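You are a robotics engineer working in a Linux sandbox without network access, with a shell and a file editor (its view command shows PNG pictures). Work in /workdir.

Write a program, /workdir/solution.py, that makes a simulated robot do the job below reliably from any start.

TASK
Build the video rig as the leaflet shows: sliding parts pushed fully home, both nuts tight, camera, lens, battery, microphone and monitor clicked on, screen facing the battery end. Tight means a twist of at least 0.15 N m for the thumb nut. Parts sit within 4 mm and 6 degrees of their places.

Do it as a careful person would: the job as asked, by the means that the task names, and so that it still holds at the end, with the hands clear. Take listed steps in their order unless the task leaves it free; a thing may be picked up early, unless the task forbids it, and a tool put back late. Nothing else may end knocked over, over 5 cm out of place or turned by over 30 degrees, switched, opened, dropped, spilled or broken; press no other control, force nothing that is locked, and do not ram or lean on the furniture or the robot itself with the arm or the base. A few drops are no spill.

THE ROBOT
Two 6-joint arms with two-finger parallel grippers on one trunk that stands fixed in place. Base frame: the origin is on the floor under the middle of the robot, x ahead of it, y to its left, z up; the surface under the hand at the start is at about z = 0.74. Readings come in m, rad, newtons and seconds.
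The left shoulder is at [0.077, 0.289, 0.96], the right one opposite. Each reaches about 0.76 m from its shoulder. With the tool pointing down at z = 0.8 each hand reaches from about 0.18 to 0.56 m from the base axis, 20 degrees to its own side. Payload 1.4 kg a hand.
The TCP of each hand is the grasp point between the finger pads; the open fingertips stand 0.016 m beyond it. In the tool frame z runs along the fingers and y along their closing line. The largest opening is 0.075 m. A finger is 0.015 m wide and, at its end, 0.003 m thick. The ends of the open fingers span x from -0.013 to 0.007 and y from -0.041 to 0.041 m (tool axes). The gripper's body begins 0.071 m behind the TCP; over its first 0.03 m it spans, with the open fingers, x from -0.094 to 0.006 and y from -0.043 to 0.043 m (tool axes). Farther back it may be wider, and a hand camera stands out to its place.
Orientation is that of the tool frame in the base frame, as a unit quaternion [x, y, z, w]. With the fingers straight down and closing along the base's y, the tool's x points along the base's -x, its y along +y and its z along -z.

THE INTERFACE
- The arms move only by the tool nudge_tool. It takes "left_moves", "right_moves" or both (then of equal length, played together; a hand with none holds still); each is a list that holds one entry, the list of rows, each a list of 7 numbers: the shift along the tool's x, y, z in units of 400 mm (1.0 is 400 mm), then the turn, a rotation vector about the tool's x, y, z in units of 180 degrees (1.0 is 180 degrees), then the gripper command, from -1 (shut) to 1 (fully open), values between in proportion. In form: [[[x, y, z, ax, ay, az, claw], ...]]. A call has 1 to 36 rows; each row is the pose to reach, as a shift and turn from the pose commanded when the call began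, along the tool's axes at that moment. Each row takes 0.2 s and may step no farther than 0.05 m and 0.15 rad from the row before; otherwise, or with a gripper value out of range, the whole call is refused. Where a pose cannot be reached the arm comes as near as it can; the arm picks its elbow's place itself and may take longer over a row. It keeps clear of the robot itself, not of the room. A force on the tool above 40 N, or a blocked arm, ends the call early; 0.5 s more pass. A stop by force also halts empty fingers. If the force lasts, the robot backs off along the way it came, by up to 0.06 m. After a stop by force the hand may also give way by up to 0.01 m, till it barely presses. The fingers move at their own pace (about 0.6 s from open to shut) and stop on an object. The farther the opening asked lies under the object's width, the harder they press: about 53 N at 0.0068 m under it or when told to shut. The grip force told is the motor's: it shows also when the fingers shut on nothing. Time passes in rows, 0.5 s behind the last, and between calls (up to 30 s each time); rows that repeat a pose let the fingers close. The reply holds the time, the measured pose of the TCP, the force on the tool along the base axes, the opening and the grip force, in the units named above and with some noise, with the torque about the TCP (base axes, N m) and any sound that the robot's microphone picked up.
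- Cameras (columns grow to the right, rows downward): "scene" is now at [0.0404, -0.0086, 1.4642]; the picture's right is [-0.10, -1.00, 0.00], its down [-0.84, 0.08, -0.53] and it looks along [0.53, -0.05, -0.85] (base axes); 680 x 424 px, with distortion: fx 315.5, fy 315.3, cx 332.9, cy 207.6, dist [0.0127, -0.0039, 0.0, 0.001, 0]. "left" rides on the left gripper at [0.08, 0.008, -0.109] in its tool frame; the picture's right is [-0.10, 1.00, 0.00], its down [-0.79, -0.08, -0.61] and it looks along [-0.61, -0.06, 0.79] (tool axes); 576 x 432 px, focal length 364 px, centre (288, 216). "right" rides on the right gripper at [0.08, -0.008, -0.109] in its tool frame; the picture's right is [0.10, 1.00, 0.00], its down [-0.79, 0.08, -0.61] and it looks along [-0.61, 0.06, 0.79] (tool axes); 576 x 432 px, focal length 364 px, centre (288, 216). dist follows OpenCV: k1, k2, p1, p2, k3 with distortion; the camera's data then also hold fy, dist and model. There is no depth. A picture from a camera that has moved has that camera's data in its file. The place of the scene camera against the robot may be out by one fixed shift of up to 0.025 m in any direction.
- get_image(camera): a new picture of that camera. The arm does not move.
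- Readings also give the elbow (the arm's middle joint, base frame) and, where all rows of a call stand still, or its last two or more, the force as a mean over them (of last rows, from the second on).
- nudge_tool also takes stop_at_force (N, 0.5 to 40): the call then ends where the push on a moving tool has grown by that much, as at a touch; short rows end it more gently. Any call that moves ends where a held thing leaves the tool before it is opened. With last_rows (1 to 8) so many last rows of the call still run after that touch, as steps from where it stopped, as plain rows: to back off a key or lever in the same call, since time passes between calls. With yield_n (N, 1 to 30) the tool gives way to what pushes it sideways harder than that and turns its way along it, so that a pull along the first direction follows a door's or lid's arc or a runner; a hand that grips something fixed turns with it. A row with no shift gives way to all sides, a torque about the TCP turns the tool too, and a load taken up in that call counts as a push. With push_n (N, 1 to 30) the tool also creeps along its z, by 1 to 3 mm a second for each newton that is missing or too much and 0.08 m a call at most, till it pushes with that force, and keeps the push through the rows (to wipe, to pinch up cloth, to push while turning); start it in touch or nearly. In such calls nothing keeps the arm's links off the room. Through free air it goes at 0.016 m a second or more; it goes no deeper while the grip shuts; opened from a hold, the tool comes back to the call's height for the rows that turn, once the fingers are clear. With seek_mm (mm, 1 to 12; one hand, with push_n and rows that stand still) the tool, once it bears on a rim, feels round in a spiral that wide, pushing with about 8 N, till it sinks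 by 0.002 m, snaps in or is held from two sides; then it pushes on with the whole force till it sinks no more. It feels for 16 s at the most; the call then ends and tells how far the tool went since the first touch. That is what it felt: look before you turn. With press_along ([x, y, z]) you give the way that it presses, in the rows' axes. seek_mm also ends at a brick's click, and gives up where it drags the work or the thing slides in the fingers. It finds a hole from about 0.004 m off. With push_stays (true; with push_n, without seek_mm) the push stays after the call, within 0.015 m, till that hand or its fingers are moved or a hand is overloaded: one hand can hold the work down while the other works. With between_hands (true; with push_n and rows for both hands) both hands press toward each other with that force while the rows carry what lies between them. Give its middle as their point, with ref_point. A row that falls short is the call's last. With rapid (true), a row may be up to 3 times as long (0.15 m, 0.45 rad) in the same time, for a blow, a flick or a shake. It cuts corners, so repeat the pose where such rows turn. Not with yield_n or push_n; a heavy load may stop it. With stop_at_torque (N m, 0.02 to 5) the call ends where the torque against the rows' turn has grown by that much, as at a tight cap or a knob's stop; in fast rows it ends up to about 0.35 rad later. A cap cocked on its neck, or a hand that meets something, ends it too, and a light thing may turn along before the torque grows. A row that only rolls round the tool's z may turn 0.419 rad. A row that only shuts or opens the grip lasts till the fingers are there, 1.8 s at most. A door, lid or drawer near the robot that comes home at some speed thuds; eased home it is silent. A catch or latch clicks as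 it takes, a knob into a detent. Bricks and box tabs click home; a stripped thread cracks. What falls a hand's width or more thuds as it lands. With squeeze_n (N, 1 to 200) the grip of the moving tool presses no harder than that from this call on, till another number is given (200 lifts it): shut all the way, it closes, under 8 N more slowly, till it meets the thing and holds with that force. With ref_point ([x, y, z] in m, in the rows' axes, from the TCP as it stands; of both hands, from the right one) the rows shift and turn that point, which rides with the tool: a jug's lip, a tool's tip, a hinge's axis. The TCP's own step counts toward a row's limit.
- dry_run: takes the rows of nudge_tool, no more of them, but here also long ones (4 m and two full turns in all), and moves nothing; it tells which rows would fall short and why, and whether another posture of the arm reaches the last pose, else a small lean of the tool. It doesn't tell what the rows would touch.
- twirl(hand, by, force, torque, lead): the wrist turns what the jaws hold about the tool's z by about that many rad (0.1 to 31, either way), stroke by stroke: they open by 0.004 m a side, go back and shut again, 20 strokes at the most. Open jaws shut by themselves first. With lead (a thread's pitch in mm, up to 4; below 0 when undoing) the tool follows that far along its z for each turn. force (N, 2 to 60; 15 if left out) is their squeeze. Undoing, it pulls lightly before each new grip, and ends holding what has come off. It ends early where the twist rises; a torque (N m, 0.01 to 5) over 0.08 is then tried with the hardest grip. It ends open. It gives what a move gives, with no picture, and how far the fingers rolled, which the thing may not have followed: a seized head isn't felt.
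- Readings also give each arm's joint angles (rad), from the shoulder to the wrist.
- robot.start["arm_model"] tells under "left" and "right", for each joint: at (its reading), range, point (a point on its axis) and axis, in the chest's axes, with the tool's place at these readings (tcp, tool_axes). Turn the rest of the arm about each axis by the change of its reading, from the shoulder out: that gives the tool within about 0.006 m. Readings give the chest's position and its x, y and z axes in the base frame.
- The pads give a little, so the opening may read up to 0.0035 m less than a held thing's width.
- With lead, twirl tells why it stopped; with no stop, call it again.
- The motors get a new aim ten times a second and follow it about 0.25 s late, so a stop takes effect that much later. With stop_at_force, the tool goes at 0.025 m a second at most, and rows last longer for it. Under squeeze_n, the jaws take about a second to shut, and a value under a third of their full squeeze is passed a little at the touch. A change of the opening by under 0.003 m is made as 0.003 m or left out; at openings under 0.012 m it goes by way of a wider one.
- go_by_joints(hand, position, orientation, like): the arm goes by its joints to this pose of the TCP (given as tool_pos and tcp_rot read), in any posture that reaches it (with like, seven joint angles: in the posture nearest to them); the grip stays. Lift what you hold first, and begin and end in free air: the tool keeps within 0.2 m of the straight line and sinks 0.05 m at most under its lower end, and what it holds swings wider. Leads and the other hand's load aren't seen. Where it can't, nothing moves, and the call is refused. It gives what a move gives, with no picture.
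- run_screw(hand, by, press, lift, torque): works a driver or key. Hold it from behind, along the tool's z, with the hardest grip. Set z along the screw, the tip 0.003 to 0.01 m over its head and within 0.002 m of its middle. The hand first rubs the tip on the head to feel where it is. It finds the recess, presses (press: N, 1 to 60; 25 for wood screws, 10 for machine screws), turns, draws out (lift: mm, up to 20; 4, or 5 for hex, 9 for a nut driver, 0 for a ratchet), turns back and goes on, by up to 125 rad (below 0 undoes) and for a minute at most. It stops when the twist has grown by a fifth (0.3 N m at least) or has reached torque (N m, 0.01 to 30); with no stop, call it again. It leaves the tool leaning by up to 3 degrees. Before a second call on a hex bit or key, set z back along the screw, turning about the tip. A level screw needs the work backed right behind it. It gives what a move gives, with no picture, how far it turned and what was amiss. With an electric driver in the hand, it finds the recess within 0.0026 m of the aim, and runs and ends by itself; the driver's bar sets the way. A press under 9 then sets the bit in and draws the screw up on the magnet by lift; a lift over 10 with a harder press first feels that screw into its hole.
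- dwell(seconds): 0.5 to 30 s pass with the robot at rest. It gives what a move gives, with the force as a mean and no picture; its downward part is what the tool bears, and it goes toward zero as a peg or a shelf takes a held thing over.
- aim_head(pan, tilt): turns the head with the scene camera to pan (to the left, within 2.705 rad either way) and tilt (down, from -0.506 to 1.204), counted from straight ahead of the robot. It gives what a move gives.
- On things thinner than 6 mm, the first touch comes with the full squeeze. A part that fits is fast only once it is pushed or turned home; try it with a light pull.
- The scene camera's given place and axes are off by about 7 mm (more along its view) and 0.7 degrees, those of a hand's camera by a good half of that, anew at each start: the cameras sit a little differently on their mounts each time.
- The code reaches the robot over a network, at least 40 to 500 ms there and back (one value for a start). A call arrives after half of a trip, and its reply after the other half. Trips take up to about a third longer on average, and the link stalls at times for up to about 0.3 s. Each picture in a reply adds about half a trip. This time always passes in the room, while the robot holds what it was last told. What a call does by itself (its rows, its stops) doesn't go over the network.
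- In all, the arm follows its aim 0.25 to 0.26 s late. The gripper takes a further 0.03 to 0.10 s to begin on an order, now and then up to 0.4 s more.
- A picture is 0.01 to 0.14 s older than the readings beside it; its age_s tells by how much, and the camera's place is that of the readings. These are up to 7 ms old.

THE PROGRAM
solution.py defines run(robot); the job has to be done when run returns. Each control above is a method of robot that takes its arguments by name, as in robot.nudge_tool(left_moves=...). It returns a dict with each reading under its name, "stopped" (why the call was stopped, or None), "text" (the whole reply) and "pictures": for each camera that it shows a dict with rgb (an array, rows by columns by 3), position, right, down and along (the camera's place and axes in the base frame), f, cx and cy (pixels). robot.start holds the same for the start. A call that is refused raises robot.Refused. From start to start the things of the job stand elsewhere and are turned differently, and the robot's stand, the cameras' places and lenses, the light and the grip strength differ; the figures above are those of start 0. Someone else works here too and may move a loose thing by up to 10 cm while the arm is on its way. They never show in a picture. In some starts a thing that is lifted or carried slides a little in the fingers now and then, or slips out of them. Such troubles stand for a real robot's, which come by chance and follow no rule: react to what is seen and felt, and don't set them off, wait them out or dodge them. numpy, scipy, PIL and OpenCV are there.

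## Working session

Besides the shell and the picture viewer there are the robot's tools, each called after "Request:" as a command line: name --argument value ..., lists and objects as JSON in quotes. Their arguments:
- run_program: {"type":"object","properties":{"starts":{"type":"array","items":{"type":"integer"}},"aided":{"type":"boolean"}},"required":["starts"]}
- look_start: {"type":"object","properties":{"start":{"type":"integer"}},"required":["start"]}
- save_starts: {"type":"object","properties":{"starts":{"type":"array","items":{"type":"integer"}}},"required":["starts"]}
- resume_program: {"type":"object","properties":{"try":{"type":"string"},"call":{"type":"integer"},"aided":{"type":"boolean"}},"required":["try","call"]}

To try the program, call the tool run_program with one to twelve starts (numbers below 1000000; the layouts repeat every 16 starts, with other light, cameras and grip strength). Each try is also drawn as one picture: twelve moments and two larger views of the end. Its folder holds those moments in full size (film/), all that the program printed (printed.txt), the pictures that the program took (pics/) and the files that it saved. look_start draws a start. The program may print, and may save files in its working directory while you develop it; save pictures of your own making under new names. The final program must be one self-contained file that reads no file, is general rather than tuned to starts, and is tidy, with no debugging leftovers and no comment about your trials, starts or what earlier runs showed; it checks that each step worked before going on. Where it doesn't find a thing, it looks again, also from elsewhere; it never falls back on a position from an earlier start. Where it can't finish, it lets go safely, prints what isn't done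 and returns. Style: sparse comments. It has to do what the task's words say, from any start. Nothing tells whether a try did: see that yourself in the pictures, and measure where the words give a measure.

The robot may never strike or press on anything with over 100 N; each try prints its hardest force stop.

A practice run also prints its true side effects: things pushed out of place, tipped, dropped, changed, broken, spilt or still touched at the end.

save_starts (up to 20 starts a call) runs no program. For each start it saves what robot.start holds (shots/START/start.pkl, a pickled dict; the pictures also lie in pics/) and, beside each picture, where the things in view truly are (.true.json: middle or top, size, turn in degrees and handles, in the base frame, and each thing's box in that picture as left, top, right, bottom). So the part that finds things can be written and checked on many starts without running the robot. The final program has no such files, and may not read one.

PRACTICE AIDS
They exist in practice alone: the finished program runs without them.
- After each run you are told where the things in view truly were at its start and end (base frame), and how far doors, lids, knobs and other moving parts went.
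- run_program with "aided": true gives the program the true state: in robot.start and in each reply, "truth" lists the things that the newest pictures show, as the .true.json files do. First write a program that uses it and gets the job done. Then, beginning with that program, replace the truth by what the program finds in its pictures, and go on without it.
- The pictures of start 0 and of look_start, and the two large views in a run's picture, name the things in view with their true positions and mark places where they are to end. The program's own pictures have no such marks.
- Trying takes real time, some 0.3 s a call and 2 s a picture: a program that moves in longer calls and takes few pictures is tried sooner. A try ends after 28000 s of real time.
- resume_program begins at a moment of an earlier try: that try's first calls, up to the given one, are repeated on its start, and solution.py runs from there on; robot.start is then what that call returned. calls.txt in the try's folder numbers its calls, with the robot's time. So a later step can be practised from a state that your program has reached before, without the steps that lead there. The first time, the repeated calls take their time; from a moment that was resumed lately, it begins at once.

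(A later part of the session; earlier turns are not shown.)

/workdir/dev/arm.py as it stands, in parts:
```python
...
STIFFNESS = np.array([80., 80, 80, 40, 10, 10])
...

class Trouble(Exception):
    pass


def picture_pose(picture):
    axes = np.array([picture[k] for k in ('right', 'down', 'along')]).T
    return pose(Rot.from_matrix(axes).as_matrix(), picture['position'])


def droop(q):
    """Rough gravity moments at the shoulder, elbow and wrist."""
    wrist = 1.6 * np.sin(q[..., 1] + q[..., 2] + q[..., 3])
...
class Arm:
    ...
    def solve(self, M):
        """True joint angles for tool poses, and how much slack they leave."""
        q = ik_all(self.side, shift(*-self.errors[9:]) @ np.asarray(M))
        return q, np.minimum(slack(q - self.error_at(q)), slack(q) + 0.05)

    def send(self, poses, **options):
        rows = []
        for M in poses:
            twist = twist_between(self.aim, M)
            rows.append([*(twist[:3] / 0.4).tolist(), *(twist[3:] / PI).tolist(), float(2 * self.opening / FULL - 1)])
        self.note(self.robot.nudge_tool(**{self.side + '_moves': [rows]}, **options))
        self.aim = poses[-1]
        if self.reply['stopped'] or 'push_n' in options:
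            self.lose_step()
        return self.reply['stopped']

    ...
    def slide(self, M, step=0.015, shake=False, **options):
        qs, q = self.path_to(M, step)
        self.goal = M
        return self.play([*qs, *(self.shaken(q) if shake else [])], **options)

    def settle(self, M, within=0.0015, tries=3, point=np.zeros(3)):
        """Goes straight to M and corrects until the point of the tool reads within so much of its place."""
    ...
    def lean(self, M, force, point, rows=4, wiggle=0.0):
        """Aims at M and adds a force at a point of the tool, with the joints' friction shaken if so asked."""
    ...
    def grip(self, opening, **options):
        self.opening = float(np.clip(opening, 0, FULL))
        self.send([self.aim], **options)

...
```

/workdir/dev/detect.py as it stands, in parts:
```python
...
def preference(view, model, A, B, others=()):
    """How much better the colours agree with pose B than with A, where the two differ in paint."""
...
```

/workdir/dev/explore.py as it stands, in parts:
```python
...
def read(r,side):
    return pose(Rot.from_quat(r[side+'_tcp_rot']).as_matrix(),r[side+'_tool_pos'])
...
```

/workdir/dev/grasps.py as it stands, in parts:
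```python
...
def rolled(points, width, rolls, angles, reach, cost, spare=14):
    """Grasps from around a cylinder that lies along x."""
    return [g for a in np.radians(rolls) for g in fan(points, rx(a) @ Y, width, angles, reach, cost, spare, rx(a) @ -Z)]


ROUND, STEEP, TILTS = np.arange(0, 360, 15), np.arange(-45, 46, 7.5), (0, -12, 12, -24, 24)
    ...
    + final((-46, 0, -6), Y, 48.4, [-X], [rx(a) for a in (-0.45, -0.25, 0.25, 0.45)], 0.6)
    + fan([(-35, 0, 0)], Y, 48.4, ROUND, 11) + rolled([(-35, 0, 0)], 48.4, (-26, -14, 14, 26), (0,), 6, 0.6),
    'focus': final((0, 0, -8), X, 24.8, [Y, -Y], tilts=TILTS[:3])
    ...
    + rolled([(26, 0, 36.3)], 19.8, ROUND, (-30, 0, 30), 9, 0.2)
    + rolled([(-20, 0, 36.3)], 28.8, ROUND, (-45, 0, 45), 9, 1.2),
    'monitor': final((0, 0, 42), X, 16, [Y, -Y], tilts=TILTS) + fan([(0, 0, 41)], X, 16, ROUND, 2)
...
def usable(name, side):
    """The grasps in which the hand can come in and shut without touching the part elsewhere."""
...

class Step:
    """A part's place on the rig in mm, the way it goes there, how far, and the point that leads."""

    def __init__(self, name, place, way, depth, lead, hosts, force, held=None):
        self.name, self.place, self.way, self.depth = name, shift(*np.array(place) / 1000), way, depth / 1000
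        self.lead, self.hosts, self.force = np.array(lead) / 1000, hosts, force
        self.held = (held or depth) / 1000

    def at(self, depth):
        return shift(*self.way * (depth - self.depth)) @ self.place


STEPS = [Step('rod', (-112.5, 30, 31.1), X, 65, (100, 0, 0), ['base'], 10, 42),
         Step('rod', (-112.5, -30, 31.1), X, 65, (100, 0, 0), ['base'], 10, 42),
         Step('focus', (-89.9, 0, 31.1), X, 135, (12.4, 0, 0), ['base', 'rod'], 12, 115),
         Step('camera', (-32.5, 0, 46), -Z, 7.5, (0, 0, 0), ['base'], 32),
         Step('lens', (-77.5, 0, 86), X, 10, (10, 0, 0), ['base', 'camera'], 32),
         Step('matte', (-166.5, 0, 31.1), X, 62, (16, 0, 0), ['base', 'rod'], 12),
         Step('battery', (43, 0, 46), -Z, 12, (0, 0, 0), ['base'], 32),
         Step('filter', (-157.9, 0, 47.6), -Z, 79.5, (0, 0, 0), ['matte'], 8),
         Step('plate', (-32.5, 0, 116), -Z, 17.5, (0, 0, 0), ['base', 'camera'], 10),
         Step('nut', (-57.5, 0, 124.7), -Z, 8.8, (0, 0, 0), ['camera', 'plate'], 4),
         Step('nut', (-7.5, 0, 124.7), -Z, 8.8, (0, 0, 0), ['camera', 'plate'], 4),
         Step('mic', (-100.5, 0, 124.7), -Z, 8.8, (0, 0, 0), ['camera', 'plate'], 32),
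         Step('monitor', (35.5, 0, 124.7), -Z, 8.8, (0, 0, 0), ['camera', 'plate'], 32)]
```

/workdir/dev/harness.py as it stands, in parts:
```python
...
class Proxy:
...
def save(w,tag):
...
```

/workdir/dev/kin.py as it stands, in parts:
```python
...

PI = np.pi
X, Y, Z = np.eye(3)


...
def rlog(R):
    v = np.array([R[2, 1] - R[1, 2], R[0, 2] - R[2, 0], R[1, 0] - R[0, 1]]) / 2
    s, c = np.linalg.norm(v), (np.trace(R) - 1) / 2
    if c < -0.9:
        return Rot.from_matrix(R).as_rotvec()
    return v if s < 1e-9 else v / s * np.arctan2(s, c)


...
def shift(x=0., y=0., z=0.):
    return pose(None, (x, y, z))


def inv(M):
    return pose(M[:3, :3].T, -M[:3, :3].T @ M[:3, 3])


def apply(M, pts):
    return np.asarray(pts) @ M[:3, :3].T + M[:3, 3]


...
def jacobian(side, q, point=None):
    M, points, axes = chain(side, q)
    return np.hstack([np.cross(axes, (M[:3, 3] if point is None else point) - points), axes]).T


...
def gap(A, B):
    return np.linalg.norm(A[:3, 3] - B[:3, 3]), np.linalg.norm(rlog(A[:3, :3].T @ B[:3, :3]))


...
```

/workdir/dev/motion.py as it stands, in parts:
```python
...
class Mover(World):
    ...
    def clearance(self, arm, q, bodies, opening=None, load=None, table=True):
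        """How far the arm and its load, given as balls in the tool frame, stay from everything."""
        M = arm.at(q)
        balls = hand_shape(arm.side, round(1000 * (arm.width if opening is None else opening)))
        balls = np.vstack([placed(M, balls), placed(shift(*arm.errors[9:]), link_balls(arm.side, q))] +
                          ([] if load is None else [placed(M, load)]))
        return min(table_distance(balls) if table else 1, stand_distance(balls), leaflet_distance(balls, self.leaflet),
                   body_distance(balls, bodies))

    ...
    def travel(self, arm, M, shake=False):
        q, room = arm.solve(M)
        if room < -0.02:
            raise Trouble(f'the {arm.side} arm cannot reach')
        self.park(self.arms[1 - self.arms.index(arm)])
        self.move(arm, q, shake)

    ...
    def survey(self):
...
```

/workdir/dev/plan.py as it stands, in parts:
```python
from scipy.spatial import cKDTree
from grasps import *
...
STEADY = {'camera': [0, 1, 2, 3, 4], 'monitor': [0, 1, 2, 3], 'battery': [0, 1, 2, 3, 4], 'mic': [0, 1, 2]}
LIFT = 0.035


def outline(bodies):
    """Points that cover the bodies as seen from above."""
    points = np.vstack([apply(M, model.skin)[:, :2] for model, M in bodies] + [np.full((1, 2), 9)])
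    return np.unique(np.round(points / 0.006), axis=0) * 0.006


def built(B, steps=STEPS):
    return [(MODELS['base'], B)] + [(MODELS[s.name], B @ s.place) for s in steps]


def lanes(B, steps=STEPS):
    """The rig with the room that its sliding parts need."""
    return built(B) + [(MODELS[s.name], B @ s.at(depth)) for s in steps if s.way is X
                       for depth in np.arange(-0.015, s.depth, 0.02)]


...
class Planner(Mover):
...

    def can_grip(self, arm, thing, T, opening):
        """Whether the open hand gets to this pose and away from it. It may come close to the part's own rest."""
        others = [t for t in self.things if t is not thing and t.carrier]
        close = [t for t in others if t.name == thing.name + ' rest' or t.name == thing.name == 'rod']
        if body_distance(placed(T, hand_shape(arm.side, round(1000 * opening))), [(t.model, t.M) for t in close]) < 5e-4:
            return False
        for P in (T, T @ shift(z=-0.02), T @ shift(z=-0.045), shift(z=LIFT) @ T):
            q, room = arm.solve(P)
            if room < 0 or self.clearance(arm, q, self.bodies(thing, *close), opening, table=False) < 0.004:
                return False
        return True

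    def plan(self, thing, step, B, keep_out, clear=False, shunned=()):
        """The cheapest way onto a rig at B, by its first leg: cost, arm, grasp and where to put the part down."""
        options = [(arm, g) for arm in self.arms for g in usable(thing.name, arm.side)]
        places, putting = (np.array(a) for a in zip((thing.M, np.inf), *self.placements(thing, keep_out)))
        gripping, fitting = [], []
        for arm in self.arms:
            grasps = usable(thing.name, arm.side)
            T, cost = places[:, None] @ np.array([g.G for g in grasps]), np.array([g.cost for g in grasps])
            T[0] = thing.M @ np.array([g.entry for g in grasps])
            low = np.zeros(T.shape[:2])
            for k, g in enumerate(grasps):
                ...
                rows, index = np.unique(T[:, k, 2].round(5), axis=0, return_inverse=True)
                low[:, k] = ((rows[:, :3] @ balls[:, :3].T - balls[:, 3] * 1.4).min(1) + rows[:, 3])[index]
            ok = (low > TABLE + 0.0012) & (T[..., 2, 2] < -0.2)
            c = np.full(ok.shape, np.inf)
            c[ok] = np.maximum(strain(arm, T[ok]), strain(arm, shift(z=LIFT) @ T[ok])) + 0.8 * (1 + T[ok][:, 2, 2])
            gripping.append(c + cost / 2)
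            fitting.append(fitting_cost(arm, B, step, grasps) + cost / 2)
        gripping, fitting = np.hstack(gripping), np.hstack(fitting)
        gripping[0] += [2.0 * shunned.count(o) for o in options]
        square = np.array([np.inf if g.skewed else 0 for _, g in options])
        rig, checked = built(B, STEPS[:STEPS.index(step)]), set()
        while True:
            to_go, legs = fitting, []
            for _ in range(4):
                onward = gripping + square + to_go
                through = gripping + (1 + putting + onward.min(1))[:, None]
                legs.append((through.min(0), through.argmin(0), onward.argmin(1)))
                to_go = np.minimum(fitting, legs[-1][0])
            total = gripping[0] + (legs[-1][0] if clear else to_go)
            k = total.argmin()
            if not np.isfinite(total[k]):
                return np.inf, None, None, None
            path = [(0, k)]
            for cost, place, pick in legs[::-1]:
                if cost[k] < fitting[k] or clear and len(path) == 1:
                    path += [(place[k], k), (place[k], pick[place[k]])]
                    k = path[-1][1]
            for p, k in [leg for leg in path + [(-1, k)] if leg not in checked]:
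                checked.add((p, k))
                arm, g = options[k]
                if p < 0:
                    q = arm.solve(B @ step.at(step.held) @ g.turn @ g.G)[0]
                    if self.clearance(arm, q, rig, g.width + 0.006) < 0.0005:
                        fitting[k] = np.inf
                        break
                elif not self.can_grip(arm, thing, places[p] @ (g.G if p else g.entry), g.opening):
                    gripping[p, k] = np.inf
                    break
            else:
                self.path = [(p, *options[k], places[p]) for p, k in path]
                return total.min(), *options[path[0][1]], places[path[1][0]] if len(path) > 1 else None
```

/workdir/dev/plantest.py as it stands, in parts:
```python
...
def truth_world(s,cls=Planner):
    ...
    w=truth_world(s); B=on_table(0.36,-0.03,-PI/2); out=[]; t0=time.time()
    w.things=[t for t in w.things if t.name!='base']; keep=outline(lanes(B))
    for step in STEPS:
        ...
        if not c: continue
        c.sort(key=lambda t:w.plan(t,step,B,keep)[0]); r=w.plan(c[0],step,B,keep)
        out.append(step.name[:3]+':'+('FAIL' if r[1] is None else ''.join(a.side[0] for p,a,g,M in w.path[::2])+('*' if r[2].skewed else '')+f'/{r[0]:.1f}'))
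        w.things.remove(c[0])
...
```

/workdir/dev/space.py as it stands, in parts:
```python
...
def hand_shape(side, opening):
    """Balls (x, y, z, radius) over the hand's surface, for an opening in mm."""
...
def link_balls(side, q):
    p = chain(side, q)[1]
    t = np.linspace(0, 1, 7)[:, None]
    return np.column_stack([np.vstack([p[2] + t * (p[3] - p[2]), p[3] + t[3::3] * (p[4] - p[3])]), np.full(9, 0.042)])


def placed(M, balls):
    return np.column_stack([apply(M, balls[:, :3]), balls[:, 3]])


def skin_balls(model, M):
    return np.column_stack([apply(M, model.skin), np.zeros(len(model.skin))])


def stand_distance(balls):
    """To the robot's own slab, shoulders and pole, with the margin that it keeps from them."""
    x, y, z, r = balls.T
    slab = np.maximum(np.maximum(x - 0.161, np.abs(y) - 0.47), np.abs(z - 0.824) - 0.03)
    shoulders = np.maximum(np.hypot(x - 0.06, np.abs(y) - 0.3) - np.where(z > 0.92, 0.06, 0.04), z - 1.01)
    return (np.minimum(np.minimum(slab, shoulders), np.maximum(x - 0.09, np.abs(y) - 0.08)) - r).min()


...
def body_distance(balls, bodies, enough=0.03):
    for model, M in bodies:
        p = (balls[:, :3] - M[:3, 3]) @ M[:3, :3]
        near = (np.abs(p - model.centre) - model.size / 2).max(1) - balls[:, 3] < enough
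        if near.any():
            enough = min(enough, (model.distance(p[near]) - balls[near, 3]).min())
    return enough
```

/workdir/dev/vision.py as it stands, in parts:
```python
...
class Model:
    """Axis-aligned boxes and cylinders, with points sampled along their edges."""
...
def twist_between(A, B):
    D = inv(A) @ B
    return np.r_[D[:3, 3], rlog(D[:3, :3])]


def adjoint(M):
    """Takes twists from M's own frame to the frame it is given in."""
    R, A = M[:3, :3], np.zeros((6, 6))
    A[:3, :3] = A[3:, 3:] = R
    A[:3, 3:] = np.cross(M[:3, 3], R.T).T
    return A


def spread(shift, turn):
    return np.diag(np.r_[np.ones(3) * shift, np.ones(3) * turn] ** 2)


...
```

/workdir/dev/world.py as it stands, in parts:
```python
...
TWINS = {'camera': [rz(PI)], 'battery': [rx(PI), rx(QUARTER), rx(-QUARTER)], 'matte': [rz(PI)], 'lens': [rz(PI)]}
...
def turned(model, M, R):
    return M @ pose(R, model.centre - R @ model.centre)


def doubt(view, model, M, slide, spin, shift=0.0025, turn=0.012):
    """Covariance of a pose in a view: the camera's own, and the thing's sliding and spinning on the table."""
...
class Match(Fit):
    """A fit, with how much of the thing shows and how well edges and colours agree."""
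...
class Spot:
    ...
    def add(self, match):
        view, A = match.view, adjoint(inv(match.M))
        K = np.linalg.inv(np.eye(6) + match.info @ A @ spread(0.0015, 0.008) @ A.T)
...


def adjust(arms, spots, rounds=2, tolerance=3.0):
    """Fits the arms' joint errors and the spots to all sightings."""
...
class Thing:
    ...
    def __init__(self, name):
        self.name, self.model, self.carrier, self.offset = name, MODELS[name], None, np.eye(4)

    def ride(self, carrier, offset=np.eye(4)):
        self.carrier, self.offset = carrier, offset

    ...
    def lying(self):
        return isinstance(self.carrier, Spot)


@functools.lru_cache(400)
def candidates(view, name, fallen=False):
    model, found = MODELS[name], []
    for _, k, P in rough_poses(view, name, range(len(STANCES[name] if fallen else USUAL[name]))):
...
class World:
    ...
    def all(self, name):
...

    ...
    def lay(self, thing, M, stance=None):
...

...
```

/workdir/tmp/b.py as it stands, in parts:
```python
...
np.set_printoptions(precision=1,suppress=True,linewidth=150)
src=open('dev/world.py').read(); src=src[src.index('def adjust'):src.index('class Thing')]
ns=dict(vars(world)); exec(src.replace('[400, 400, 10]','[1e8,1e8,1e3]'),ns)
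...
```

```bash
cd /workdir/dev; export OMP_NUM_THREADS=1 OPENBLAS_NUM_THREADS=1; python - <<'E'
s=open('space.py').read()
s=s.replace("""    slab = np.maximum(np.maximum(x - 0.161, np.abs(y) - 0.47), np.abs(z - 0.824) - 0.03)
    shoulders = np.maximum(np.hypot(x - 0.06, np.abs(y) - 0.3) - np.where(z > 0.92, 0.06, 0.04), z - 1.01)
""","""    slab = np.linalg.norm(np.maximum([x - 0.149, np.abs(y) - 0.46, np.abs(z - 0.824) - 0.017], 0), axis=0) - 0.009
    shoulders = np.maximum(np.hypot(x - 0.06, np.abs(y) - 0.3) - np.where(z > 0.92, 0.057, 0.037), z - 1.01)
""")
open('space.py','w').write(s)
s=open('grasps.py').read()
s=s.replace("rolled([(-20, 0, 36.3)], 28.8, ROUND, (-45, 0, 45), 9, 1.2)","rolled([(-42, 0, 36.3)], 28.8, ROUND, (-34, 0, 34), 9, 1.5)")
s=s.replace("rolled([(-35, 0, 0)], 48.4, (-26, -14, 14, 26), (0,), 6, 0.6)","rolled([(-35, 0, 0)], 48.4, (-26, -14, 14, 26), (0,), 6, 0.6, 11)")
open('grasps.py','w').write(s)
s=open('plan.py').read()
a=s.index('    def can_grip'); b=s.index('    def plan(')
s=s[:a]+'''    def in_the_way(self, arm, thing, T, opening):
        """The things that keep the open hand from this pose, or None if the arm does not get there at all."""
        poses = np.array([T, T @ shift(z=-0.02), T @ shift(z=-0.045), shift(z=LIFT) @ T])
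        qs, room = arm.solve(poses)
        if room.min() < 0 or min(self.clearance(arm, q, [], opening, table=False) for q in qs) < 0.003:
            return None
        balls = np.vstack([placed(P, hand_shape(arm.side, round(1000 * opening))) for P in poses])
        return [t for t in self.things if t is not thing and t.carrier and body_distance(balls, [(t.model, t.M)]) < (
            0.0003 if t.name == thing.name + ' rest' else 0.004)]

'''+s[b:]
s=s.replace("def plan(self, thing, step, B, keep_out, clear=False, shunned=()):","def plan(self, thing, step, keep_out, waiting=()):")
s=s.replace('''        """The cheapest way onto a rig at B, by its first leg: cost, arm, grasp and where to put the part down."""
''','''        """The first leg of a part's cheapest way onto the rig. If other things wait for it, it is only put aside."""
        B = self.site
''')
s=s.replace("gripping[0] += [2.0 * shunned.count(o) for o in options]","gripping[0] += [1.5 * thing.failed.count((arm.side, g.G.tobytes())) for arm, g in options]")
s=s.replace("rig, checked = built(B, STEPS[:STEPS.index(step)]), set()","rig, checked = built(B, STEPS[:STEPS.index(step)]), {}")
s=s.replace("(legs[-1][0] if clear else to_go)","(legs[-1][0] if waiting else to_go)").replace("or clear and len(path) == 1","or waiting and len(path) == 1")
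s=s.replace("return np.inf, None, None, None","return Leg(np.inf, thing)")
a=s.index("            for p, k in [leg for leg")
s=s[:a]+'''            for p, k in [leg for leg in path + [(-1, k)] if leg not in checked]:
                arm, g = options[k]
                checked[p, k] = []
                if p < 0:
                    q = arm.solve(B @ step.at(step.held) @ g.turn @ g.G)[0]
                    if self.clearance(arm, q, rig, g.width + 0.006) < 0.0005:
                        fitting[k] = np.inf
                        break
                    continue
                checked[p, k] = found = self.in_the_way(arm, thing, places[p] @ (g.G if p else g.entry), g.opening)
                if found != []:
                    loose = found and p == 0 and all(t.portable and t not in waiting for t in found)
                    gripping[p, k] += 4 * len(found) if loose else np.inf
                    break
            else:
                self.path = [(p, *options[k], places[p]) for p, k in path]
                (arm, g), found = options[path[0][1]], checked[path[0]]
                if not found:
                    return Leg(total.min(), thing, arm, g, places[path[1][0]] if len(path) > 1 else None)
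                hand = placed(thing.M @ g.entry, hand_shape(arm.side, round(1000 * g.opening)))[:, :2]
                leg = self.put_aside(found[0], np.vstack([keep_out, hand]), (*waiting, thing))
                if leg.arm:
                    return leg._replace(cost=total.min())
                gripping[path[0]] = np.inf

    def put_aside(self, thing, keep_out, waiting):
        return self.plan(thing, next(s for s in STEPS if s.name == thing.name), keep_out, waiting)
'''
s=s.replace("LIFT = 0.035\n","LIFT = 0.035\nLeg = collections.namedtuple('Leg', 'cost thing arm grasp place', defaults=[None] * 3)\n").replace("from scipy.spatial import cKDTree","import collections\nfrom scipy.spatial import cKDTree")
open('plan.py','w').write(s)
s=open('world.py').read()
s=s.replace("self.name, self.model, self.carrier, self.offset = name, MODELS[name], None, np.eye(4)","self.name, self.model, self.carrier, self.offset, self.failed = name, MODELS[name], None, np.eye(4), []")
s=s.replace("""        return isinstance(self.carrier, Spot)
""","""        return isinstance(self.carrier, Spot)

    @property
    def portable(self):
        return self.lying and self.name not in ('base', 'rod', 'filter', *CRADLED)
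""")
open('world.py','w').write(s)
s=open('plantest.py').read()
s=s.replace("w.plan(t,step,B,keep)","w.plan(t,step,keep)").replace("w.plan(c[0],step,B,keep)","w.plan(c[0],step,keep)").replace("keep=outline(lanes(B))","keep=outline(lanes(B)); w.site=B")
s=s.replace("r[1] is None","r.arm is None").replace("('*' if r[2].skewed else '')","('*' if r.grasp.skewed else '')+('' if r.thing is c[0] else '['+r.thing.name+']')")
open('plantest.py','w').write(s)
E
timeout 550 python plantest.py 3 14 15 1
```

```text
{'rod': 48, 'lens': 62, 'focus': 88, 'matte': 144, 'filter': 54, 'plate': 140, 'battery': 216, 'camera': 114, 'mic': 320, 'monitor': 126, 'nut': 228}
3 6 rod:l/0.0 rod:l/0.0 foc:rl/1.6 cam:ll/2.3 len:l/0.0 mat:l/0.4 bat:rrr/2.5 fil:l/0.2 pla:r/0.0 nut:l/0.0 nut:lr/1.2 mic:rrl/4.9 mon:rrr/3.2
14 6 rod:l/0.0 rod:l/0.0 foc:ll/1.0 cam:rrr/3.9 len:FAIL mat:l/0.4 bat:rrr/2.5 fil:l/0.2 pla:r/0.8 nut:r/0.0 nut:r/0.0 mic:rr/2.6 mon:rrr/3.3
15 5 rod:l/0.0 rod:l/0.0 foc:l/0.2 cam:rr[plate]/10.3 len:l/0.0 mat:l/0.4 bat:rrr/2.5 fil:l/0.2 pla:r/0.0 nut:l/0.0 nut:r/0.1 mic:rr/2.1 mon:rrr/3.2
1 5 rod:l/0.0 rod:ll/3.1 foc:l/0.0 cam:rr/2.4 len:l/0.6 mat:l/0.0 bat:rrr/2.5 fil:l/0.2 pla:r/0.0 nut:l/0.0 nut:r/0.0 mic:rl/2.2 mon:rrr/3.3
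```

```bash
cd /workdir/dev; export OMP_NUM_THREADS=1 OPENBLAS_NUM_THREADS=1; sed -i "s/for s,name,i in .*/for s,name,i in [(14,'lens',0)]:/" /tmp/diag.py; python /tmp/diag.py; python - <<'E'
import sys; sys.path.insert(0,'/workdir/dev')
from plantest import *
np.set_printoptions(precision=3,suppress=True)
w=truth_world(14); t=w.all('lens')[0]; arm=w.arms[0]
for g in usable('lens','left'):
    T=t.M@g.G
    if abs(np.degrees(np.arccos(-T[2,2]))-26)<1 and arm.solve(T)[1]>0:
        for P in (T,T@shift(z=-0.02),T@shift(z=-0.045),shift(z=LIFT)@T):
            b=placed(P,hand_shape('left',round(1000*g.opening))); d=[stand_distance(x[None]) for x in b]; k=np.argmin(d)
            print(round(d[k],4),b[k],stand_distance(link_balls('left',arm.solve(P)[0])))
E
```

```text
14 lens [0.194 0.047 0.77 ] -89
  
    left
    [ 0.528  0.01   0.004 -0.001 26.     3.     0.048]
    [ 0.544  0.01   0.003  0.    25.783  3.     0.048]
    [ 0.687  0.016  0.002  0.005 14.     3.     0.048]
    [ 0.696  0.016  0.001  0.005 14.324  3.     0.048]
    [ 0.839  0.019 -0.009  0.008  0.     2.     0.048]
  
    right
    [ 0.327  0.01   0.004 -0.001 26.     3.     0.048]
    [ 0.492  0.016  0.     0.005 14.     3.     0.048]
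    [ 0.577  0.019 -0.009  0.008  0.     3.     0.048]
    [ 0.569  0.019 -0.009  0.01   0.     3.     0.048]
    [ 0.734  0.019 -0.009  0.01  15.     2.     0.048]
-0.022 [ 0.124 -0.019  0.835  0.013] -0.025824280459702885
-0.022 [0.101 0.017 0.964 0.033] -0.03345944183047094
-0.0329 [0.09  0.017 0.986 0.033] -0.03903788334145184
-0.0133 [0.11  0.017 0.981 0.033] -0.027652646962721593
0.0114 [0.169 0.07  0.803 0.   ] 0.038002236585503675
0.0134 [0.169 0.063 0.797 0.   ] 0.038880609272088855
0.0221 [0.18  0.063 0.82  0.   ] 0.04588083832157896
0.0025 [0.161 0.062 0.814 0.   ] 0.046422573737332766
0.0131 [0.171 0.059 0.802 0.   ] 0.0387574246736745
0.0151 [0.171 0.052 0.797 0.   ] 0.0385591144433547
0.0238 [0.182 0.052 0.819 0.   ] 0.03917422445998441
0.0041 [0.162 0.051 0.814 0.   ] 0.03973196527007005
-0.022 [ 0.124 -0.03   0.835  0.013] -0.031016757397037374
-0.0226 [0.1   0.006 0.963 0.033] -0.0335801940446915
-0.0335 [0.089 0.006 0.986 0.033] -0.04278305569555207
-0.0138 [0.109 0.006 0.98  0.033] -0.027593364887165774
```

```bash
cd /workdir/dev; export OMP_NUM_THREADS=1 OPENBLAS_NUM_THREADS=1; python - <<'E'
s=open('grasps.py').read()
s=s.replace("rolled([(-35, 0, 0)], 48.4, (-26, -14, 14, 26), (0,), 6, 0.6, 11)","rolled([(-35, 0, 0)], 48.4, (-21, -14, 14, 21), (0,), 6, 0.6, 11)")
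a=s.index('class Step')
s=s[:a]+'''class Step:
    """A part's place on the rig, the way it goes there, how far, its leading point and what takes it. In mm."""

    def __init__(self, name, place, way, depth, lead, host, force, held=None):
        self.name, self.place, self.way, self.depth = name, shift(*np.array(place) / 1000), way, depth / 1000
        self.lead, self.host, self.force, self.held = np.array(lead) / 1000, host, force, (held or depth) / 1000
        self.solids, self.clicks = at(SHAPES[name], *place), force > 20

    def at(self, depth):
        return shift(*self.way * (depth - self.depth)) @ self.place


STEPS = [Step('rod', (-112.5, 30, 31.1), X, 65, (100, 0, 0), 'base', 11, 42),
         Step('rod', (-112.5, -30, 31.1), X, 65, (100, 0, 0), 'base', 11, 42),
         Step('focus', (-89.9, 0, 31.1), X, 135, (12.4, 0, 0), 'rod', 12, 115),
         Step('camera', (-32.5, 0, 46), -Z, 7.5, (0, 0, 0), 'base', 32),
         Step('lens', (-77.5, 0, 86), X, 10, (10, 0, 0), 'camera', 32),
         Step('matte', (-166.5, 0, 31.1), X, 62, (16, 0, 0), 'rod', 12),
         Step('battery', (43, 0, 46), -Z, 12, (0, 0, 0), 'base', 32),
         Step('filter', (-157.9, 0, 47.6), -Z, 79.5, (0, 0, 0), 'matte', 8),
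         Step('plate', (-32.5, 0, 116), -Z, 17.5, (0, 0, 0), 'camera', 10),
         Step('nut', (-57.5, 0, 124.7), -Z, 8.8, (0, 0, 0), 'camera', 4),
         Step('nut', (-7.5, 0, 124.7), -Z, 8.8, (0, 0, 0), 'camera', 4),
         Step('mic', (-100.5, 0, 124.7), -Z, 8.8, (0, 0, 0), 'plate', 32),
         Step('monitor', (35.5, 0, 124.7), -Z, 8.8, (0, 0, 0), 'plate', 32)]


@functools.cache
def rig_model(done, only=None, without=None):
    """The rig after so many steps as one model, or some of its parts."""
    parts = [('base', SHAPES['base'])] + [(s.name, s.solids) for s in STEPS[:done]]
    solids = [s for name, solids in parts if name != without and only in (name, None) for s in solids]
    return Model(solids) if solids else None
'''
open('grasps.py','w').write(s)
s=open('plan.py').read()
s=s.replace("for q in qs) < 0.003:","for q in qs) < 0.002:").replace("0.0003 if t.name == thing.name + ' rest'","-0.0005 if t.name == thing.name + ' rest'")
open('plan.py','w').write(s)
s=open('kin.py').read()
s=s.replace("PI = np.pi\n","PI = np.pi\ndbg = print\n")
open('kin.py','w').write(s)
s=open('arm.py').read()
s=s.replace('''class Trouble(Exception):
    pass
''','''class Trouble(Exception):
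    pass


class Missing(Trouble):
    """A thing is not where it was thought to be."""

    def __init__(self, thing):
        super().__init__(f'the {thing.name} is not where it was')
        self.thing = thing
''')
s=s.replace("""        self.aim = poses[-1]
        if self.reply['stopped']""","""        self.aim = poses[-1]
        if 'ound' in self.reply['text'] or 'click' in self.reply['text']: dbg('TEXT', [l for l in self.reply['text'].split('\\n') if 'ound' in l or 'click' in l])
        if self.reply['stopped']""")
open('arm.py','w').write(s)
s=open('motion.py').read()
s=s.replace("round(1000 * (arm.width if opening is None else opening)))","round(1000 * (opening or (arm.width if arm.held else max(arm.width, arm.opening)))))")
open('motion.py','w').write(s)
E
cat > skills.py <<'E'
from plan import *

WEIGHT = collections.defaultdict(float, rod=1.0, camera=4.0, lens=2.0, battery=2.0)


class Handler(Planner):
    """Picks things up and puts them down."""

    def away(self, arm, T, way, load=None):
        """A tool pose moved along the way until the hand and its load are clear of everything."""
        bodies, best = self.bodies(arm.held), shift(*0.03 * way) @ T
        for distance in (0.035, 0.045, 0.06, 0.075, 0.09, 0.11):
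            q, room = arm.solve(shift(*distance * way) @ T)
            if room < 0:
                break
            best = shift(*distance * way) @ T
            if min(self.clearance(arm, q, bodies, opening, load) for opening in (None, 0.004)) > 0.011:
                break
        return best

    def inspect(self, arm, thing):
        """Where a lying thing is as this hand sees it."""
        match = self.match(arm.view(), thing, 0.005, 0.08)
        dbg('  see', thing.name, f'{match.quality:.2f} {match.shown:.2f}', twist_between(thing.M, match.place) * 1000, [round(preference(match.view, thing.model, match.M, turned(thing.model, match.M, R), self.bodies(thing, view=match.view)), 3) for R in TWINS.get(thing.name, [])])
        if match.quality < 0.3 or match.shown < 0.2:
            raise Missing(thing)
        if gap(match.place, thing.M)[0] > 0.008:
            self.lay(thing, match.place)
        thing.carrier.add(match)
        adjust(self.arms, self.spots)
        return match.place

    def check_hold(self, arm, view):
        """Measures how the held thing sits in the fingers."""
        thing, A = arm.held, adjoint(inv(arm.seat))
        for loose in (1, 4):
            cov = A @ np.diag(loose * np.array([0.002, 0.0007, 0.002, 0.015, 0.05, 0.015])) ** 2 @ A.T
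            match = Match(view, thing.model, inv(arm.mount) @ arm.seat, cov, self.bodies(thing, view=view))
            dbg('  hold', thing.name, f'{match.score:.2f} {match.colours:.2f}', match.n, twist_between(inv(arm.seat), inv(arm.mount @ match.M)) * 1000)
            if match.score > 0.42 and match.colours > 0.6:
                break
        thing.offset = arm.mount @ match.M

    def pick(self, arm, thing, grasp):
        arm.opening, T = grasp.opening, thing.M @ grasp.entry
        back = inv(T) @ self.away(arm, T, -T[:3, 2])
        self.travel(arm, T @ back, True)
        for _ in range(3):
            T = self.inspect(arm, thing) @ grasp.entry
            distance, angle = gap(arm.tool, T @ back)
            arm.slide(T @ back, shake=distance > 0.006 or angle > 0.06)
            if distance < 0.006 and angle < 0.06:
                break
        arm.settle(T)
        off = (inv(T) @ arm.tool)[:3, 3]
        arm.grip(0)
        dbg('  grip', thing.name, round(arm.width * 1000, 1), grasp.width * 1000, off * 1000)
        if not -0.005 < arm.width - grasp.width < 0.003:
            arm.grip(grasp.opening)
            arm.slide(T @ back)
            raise Trouble(f'the grip on the {thing.name} failed')
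        arm.held, arm.seat = thing, inv(grasp.G @ shift(off[0], 0, off[2]))
        thing.ride(arm, arm.seat)
        arm.load = WEIGHT[thing.name], apply(thing.offset, thing.model.centre)
        up = self.away(arm, T, Z, skin_balls(thing.model, thing.offset))
        arm.slide(up, 0.01, True)
        J = jacobian(arm.side, arm.q, thing.centre)[2]; dbg('  weight', round(WEIGHT[thing.name] + J[1:3] @ (STIFFNESS * (arm.solve(up)[0] - arm.q))[1:3] / (J[1:3] @ J[1:3]), 1))
        self.check_hold(arm, arm.view())

    def let_go(self, arm, opening):
        arm.load = None
        arm.lean(arm.tool, 0 * Z, 0 * Z, 3)
        arm.held = None
        arm.grip(opening)

    def put_down(self, arm, M, grasp):
        thing = arm.held
        self.travel(arm, self.away(arm, M @ inv(thing.offset), Z, skin_balls(thing.model, thing.offset)), True)
        self.check_hold(arm, arm.view())
        T = M @ inv(thing.offset)
        arm.slide(shift(z=(arm.goal - T)[2, 3]) @ T)
        arm.slide(shift(z=0.003) @ T, 0.01, True)
        arm.lean(T, -(3 + WEIGHT[thing.name]) * Z, apply(thing.offset, thing.model.centre), 4, 0.5)
        dbg('  down', twist_between(M, thing.M) * 1000)
        self.lay(thing, thing.M)
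        self.let_go(arm, grasp.opening)
        arm.slide(self.away(arm, arm.tool, -T[:3, 2]), 0.01)
        self.inspect(arm, thing)
E
cat > build.py <<'E'
from skills import *

PECKS = [(0, 0), (0, 0), (1, 0), (-1, 0), (0, 1), (0, -1), (1, 1), (-1, -1), (1, -1), (-1, 1)]


class Fitter(Handler):
    """Puts a held part on the rig."""

    @property
    def base(self):
        return self.all('base')[0]

    def see_rig(self, view, step, B, slide=0.002):
        """The rig's pose in this view, going above all by what takes the part."""
        done = STEPS.index(step)
        loose = self.bodies(*(t for t in self.things if self.base in (t, t.carrier)), view=view)
        M = inv(view.pose) @ B
        match = Match(view, rig_model(done), M, doubt(view, rig_model(done), M, slide, 8 * slide), loose)
        dbg('  rig', f'{match.score:.2f} {match.colours:.2f}', match.n, twist_between(M, match.M) * 1000)
        if match.score < 0.25 or match.colours < 0.5:
            raise Missing(self.base)
        if not done:
            return match.place
        host, rest = rig_model(done, step.host), rig_model(done, None, step.host)
        A = adjoint(shift(*apply(step.at(0), step.lead)))
        fit = Fit(view, host, match.M, match.cov + A @ spread(0.0006, 0.006) @ A.T, [(rest, match.M), *loose], False)
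        dbg('  host', f'{fit.score:.2f}', fit.n, twist_between(match.M @ step.at(0), fit.M @ step.at(0)) * 1000)
        return view.pose @ fit.M

    def offset(self, thing, step, B):
        """Where the part's leading point is, counted from the mouth of its seat in the rig's axes."""
        return apply(inv(B) @ thing.M, step.lead) - apply(step.at(0), step.lead)

    def line_up(self, arm, step, B, aside):
        thing = arm.held
        for k in range(4):
            arm.settle(B @ shift(*aside) @ step.at(-0.004) @ inv(thing.offset), 0.0005, 3, apply(thing.offset, step.lead))
            view = arm.view()
            self.check_hold(arm, view)
            B = self.see_rig(view, step, B, 0.001)
            off = self.offset(thing, step, B) - aside
            dbg('  line', off * 1000, rlog((inv(B) @ thing.M)[:3, :3]) * 1000)
            if np.linalg.norm(np.cross(off, step.way)) < 0.0007 and gap(B, thing.M)[1] < 0.02:
                break
        return B

    def push(self, arm, thing, step, B, depth, force, aside=np.zeros(3), rows=4, wiggle=0.5):
        """Aims the part at a depth with a force on top, and tells how deep it is then."""
        arm.lean(B @ shift(*aside) @ step.at(depth) @ inv(thing.offset), force * B[:3, :3] @ step.way,
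                 apply(thing.offset, step.lead), rows, wiggle)
        off = self.offset(thing, step, B)
        dbg('  push', round(depth * 1000, 1), force, off * 1000, rlog((inv(B) @ thing.M)[:3, :3]) * 1000, arm.force)
        return off @ step.way - 0.0002 * force

    def enter(self, arm, step, B):
        """Finds the mouth of the seat, with small steps aside where the part meets the rim."""
        thing = arm.held
        for peck in PECKS:
            aside = 0.0015 * (peck[0] * Y + peck[1] * np.cross(step.way, Y))
            B = self.line_up(arm, step, B, aside)
            for force in (1.5, 4):
                if self.push(arm, thing, step, B, 0.004, force, aside, 6) > 0.003:
                    return B
            self.push(arm, thing, step, B, -0.005, 0, aside, 4, 0)
        raise Trouble(f'the {step.name} does not go on')

    def drive(self, arm, thing, step, B, depth):
        """Slides the part on to this depth, harder where it lags."""
        reached, force = self.offset(thing, step, B) @ step.way, 2
        while reached < depth - 0.002 and force <= step.force:
            aim = min(reached + 0.02, depth)
            before, reached = reached, self.push(arm, thing, step, B, aim, force, rows=int((aim - reached) / 0.003) + 2)
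            force += 2 * (reached < max(aim - 0.008, before + 0.003))
        return reached > depth - 0.004

    def fit(self, arm, step, grasp):
        thing = arm.held
        thing.offset, arm.seat = thing.offset @ inv(grasp.turn), arm.seat @ inv(grasp.turn)
        self.travel(arm, self.base.M @ step.at(-0.015) @ inv(thing.offset), True)
        view = arm.view()
        self.check_hold(arm, view)
        B = self.enter(arm, step, self.see_rig(view, step, self.base.M, 0.004))
        self.drive(arm, thing, step, B, step.held)
        return B
E
cat > ../solution.py <<'E'
import sys; sys.path.insert(0,'/workdir/dev')
from harness import *
from build import *
def run(robot):
    w=Fitter(Proxy(robot)); w.survey(); w.site=w.base.M; print(w.leaflet[:2,3]); save(w,'survey')
    keep=outline(lanes(w.site))
    for step in STEPS[:2]:
        leg=min((w.plan(t,step,keep) for t in w.all(step.name) if t.lying),key=lambda l:l.cost); print(step.name,leg.cost,leg.arm.side,leg.place is None)
        arm,thing=leg.arm,leg.thing
        w.pick(arm,thing,leg.grasp)
        B=w.fit(arm,step,leg.grasp)
        M=thing.M; w.let_go(arm,0.027); thing.ride(w.base,inv(B)@M)
        arm.settle(B@step.at(step.held-0.03)@inv(arm.seat),0.002)
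        arm.grip(0); arm.held=thing; thing.ride(arm,inv(arm.tool)@M)
        w.drive(arm,thing,step,B,step.depth)
        w.push(arm,thing,step,B,step.depth,step.force)
        w.let_go(arm,0.03); thing.ride(w.base,step.place)
        arm.slide(w.away(arm,arm.tool,Z),0.01)
        save(w,f'rod{STEPS.index(step)}')
    step=STEPS[2]
    while True:
        leg=w.plan(w.all(step.name)[0],step,keep); print(step.name,leg.cost,leg.arm.side,leg.place is None)
        w.pick(leg.arm,leg.thing,leg.grasp)
        if leg.place is None: break
        w.put_down(leg.arm,leg.place,leg.grasp)
    save(w,'focusheld')
    B=w.fit(leg.arm,step,leg.grasp)
E
python plantest.py 14
```

```text
{'rod': 48, 'lens': 62, 'focus': 88, 'matte': 144, 'filter': 54, 'plate': 140, 'battery': 216, 'camera': 114, 'mic': 320, 'monitor': 126, 'nut': 228}
14 6 rod:l/0.0 rod:l/0.0 foc:ll/1.0 cam:rrr/3.9 len:l/0.7 mat:l/0.4 bat:rrr/2.5 fil:l/0.2 pla:r/0.8 nut:r/0.0 nut:r/0.0 mic:rr/2.6 mon:rrr/3.3
```

Request:
run_program --starts '[4]' --aided true

```text
start 4: the program ran to its end; ended at 435 s after 195 calls; force stops 0; side effects: wj focus is still touched; wj rod0 is still touched; picture: runs/023_start4/film.png
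truly, at the start (base frame, m): rig base middle [0.379, 0.08, 0.769], turned -85.0 degrees; support rod middle [0.238, 0.434, 0.759], turned 155.0 degrees; support rod middle [0.284, 0.413, 0.759], turned 155.0 degrees; focus unit middle [0.463, 0.334, 0.774], turned 43.0 degrees; matte box middle [0.241, 0.656, 0.794], turned -69.0 degrees; filter frame middle [0.507, 0.586, 0.795], turned -81.0 degrees; top plate middle [0.557, -0.323, 0.749], turned 98.0 degrees; box camera middle [0.292, -0.359, 0.769], turned -19.0 degrees; camera lens middle [0.236, 0.152, 0.77], turned 151.0 degrees; rig battery middle [0.409, -0.087, 0.756], turned 19.0 degrees; thumb nut middle [0.271, -0.077, 0.748], turned 29.0 degrees; thumb nut middle [0.23, 0.034, 0.748], turned -156.0 degrees; camera microphone middle [0.284, -0.245, 0.755], turned 0.0 degrees; camera monitor middle [0.644, -0.128, 0.752], turned -172.0 degrees; lens rest middle [0.24, 0.155, 0.746], turned -119.0 degrees; rod rest middle [0.261, 0.424, 0.749], turned -115.0 degrees
truly, at the end (base frame, m): rig base middle [0.379, 0.079, 0.769], turned -84.0 degrees; support rod middle [0.399, 0.238, 0.769], turned -88.0 degrees; support rod middle [0.338, 0.188, 0.771], turned -112.0 degrees; focus unit middle [0.326, 0.301, 0.78], turned -89.0 degrees; matte box middle [0.241, 0.656, 0.794], turned -69.0 degrees; top plate middle [0.557, -0.323, 0.749], turned 98.0 degrees; box camera middle [0.292, -0.359, 0.769], turned -19.0 degrees; camera lens middle [0.236, 0.152, 0.77], turned 151.0 degrees; rig battery middle [0.409, -0.087, 0.756], turned 19.0 degrees; thumb nut middle [0.271, -0.077, 0.748], turned 29.0 degrees; thumb nut middle [0.23, 0.034, 0.748], turned -156.0 degrees; camera microphone middle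 [0.284, -0.245, 0.755], turned 0.0 degrees; camera monitor middle [0.644, -0.128, 0.752], turned -172.0 degrees; rod rest middle [0.262, 0.424, 0.749], turned -114.0 degrees; lens rest middle [0.24, 0.155, 0.746], turned -119.0 degrees; leaflet middle [0.706, 0.186, 0.873], turned -91.0 degrees
95 240 [-0.3  0.2  0.1 -8.5 26.  -2.2]
  rig 0.52 0.72 267 [  0.3  -1.4   2.5  -2.2 -10.3   0.3]
  host 0.57 245 [ 0.  -0.1 -0.  -1.4 -3.3 -0.1]
  line [-8.6  5.2 13.9] [43.9 40.  -1.6]
  hold focus 0.68 0.97 240 [ -0.4   0.2  -0.1 -10.7  60.8  -2.4]
  rig 0.51 0.84 278 [  2.5  -1.5   1.9   3.3 -22.9 -13.7]
  host 0.57 254 [ 0.   0.2 -0.5 -1.1 -5.7 -3.2]
  line [-9.2  1.3 17.3] [51.2 51.2  8.9]
  hold focus 0.25 0.68 242 [ 0.8 -0.3  0.8 -8.4 58.6  5.7]
  hold focus 0.27 0.76 254 [  2.    0.3  -1.9 -15.1 122.2  -5.2]
  rig 0.56 0.84 277 [  0.8  -1.3   3.4  -4.7 -16.5  -4.5]
  host 0.63 248 [ 0.1  0.  -0.6  0.1 -8.1 -0.4]
  line [-8.1 -0.6 13.6] [59.6 52.5 -5.1]
  push 4.0 1.5 [-0.6 -7.8 14.5] [-23.3  30.6  -5.7] [-0.6  7.3 14. ]
  push 4.0 4 [ 0.3 -8.7 13.4] [-33.7  25.4 -12.6] [ 0.2  9.3 15.6]
  push -5.0 0 [-1.9 -9.  12.3] [-32.2  16.9 -15.9] [ 4.3  4.2 14.3]
  hold focus 0.21 0.59 249 [ 3.  -0.4 -0.1  0.  56.1  9.7]
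  hold focus 0.23 0.60 263 [ 4.4 -0.2 -2.5  2.6 93.6  4.8]
  rig 0.57 0.84 287 [ -2.6   0.    5.1  36.2 -12.4   1.8]
  host 0.70 220 [-0.2  0.4 -0.  -3.  -1.3 -5.5]
  line [ -0.  -10.    5.7] [-115.9   32.2   10. ]
  hold focus 0.19 0.59 241 [ 5.2  0.3 -2.2 22.9 60.8 -6.5]
  hold focus 0.20 0.57 240 [ 5.3  0.2 -2.2 26.9 61.9 -6.7]
  rig 0.60 0.92 327 [ -2.9  -2.1   2.3   1.1  11.1 -10.9]
  host 0.68 224 [ 0.1  0.   0.5  2.1  3.3 -1.1]
  line [  2.9 -12.3   2.3] [-93.9  -1.   13.2]
  hold focus 0.16 0.57 238 [ 5.3 -0.  -2.1 17.4 55.1  4.2]
  hold focus 0.18 0.59 257 [ 6.3  0.1 -3.7 -1.6 76.   2.4]
  rig 0.47 0.80 371 [-2.8  0.3 -1.1 -5.  10.9  2.5]
  host 0.55 233 [-0.2 -0.4  0.4 -0.9 -5.3  3. ]
  line [  3.6 -11.2   1.4] [-38.  -47.6  29.6]
  hold focus 0.16 0.58 235 [ 4.6  0.2 -5.4  4.3 13.7 -3. ]
  hold focus 0.20 0.58 266 [  8.7  -0.1  -1.    3.5 171.3   4.8]
  rig 0.54 0.79 266 [ -2.1  -1.5   1.9 -18.3  11.  -12. ]
  host 0.60 218 [-0.2 -0.1  0.6  2.5  2.   0.9]
  line [ -3.9 -10.2  -0.9] [57.4 -0.4 13.8]
  push 4.0 1.5 [-0.1 -6.2 -3.9] [-20.6   6.4 -13.5] [-4.8  0.4  0.3]
  push 4.0 4 [ 4.4 -6.1 -3.8] [-22.2  -4.9  -9.3] [0.4 0.  0.9]
  push 24.4 2 [10.8 -6.6 -5.2] [-24.5  34.3 -32.1] [-1.1  3.1  0.9]
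  push 30.4 4 [12.1 -6.  -5.4] [-22.4  54.  -47.1] [-1.1  5.6  0.8]
  push 31.3 6 [12.7 -5.6 -5.4] [-21.   49.8 -48. ] [-0.6  7.7  0.3]
  push 31.5 8 [13.7 -5.4 -5.3] [-19.9  48.6 -52.7] [-1.4  9.9  0.5]
  push 32.1 10 [14.2 -5.7 -5.5] [-21.   46.9 -54.2] [-2.3 10.8  0.7]
  push 32.2 12 [14.9 -5.6 -5.5] [-20.3  44.  -59.2] [-4.5 12.6 -0.4]
```

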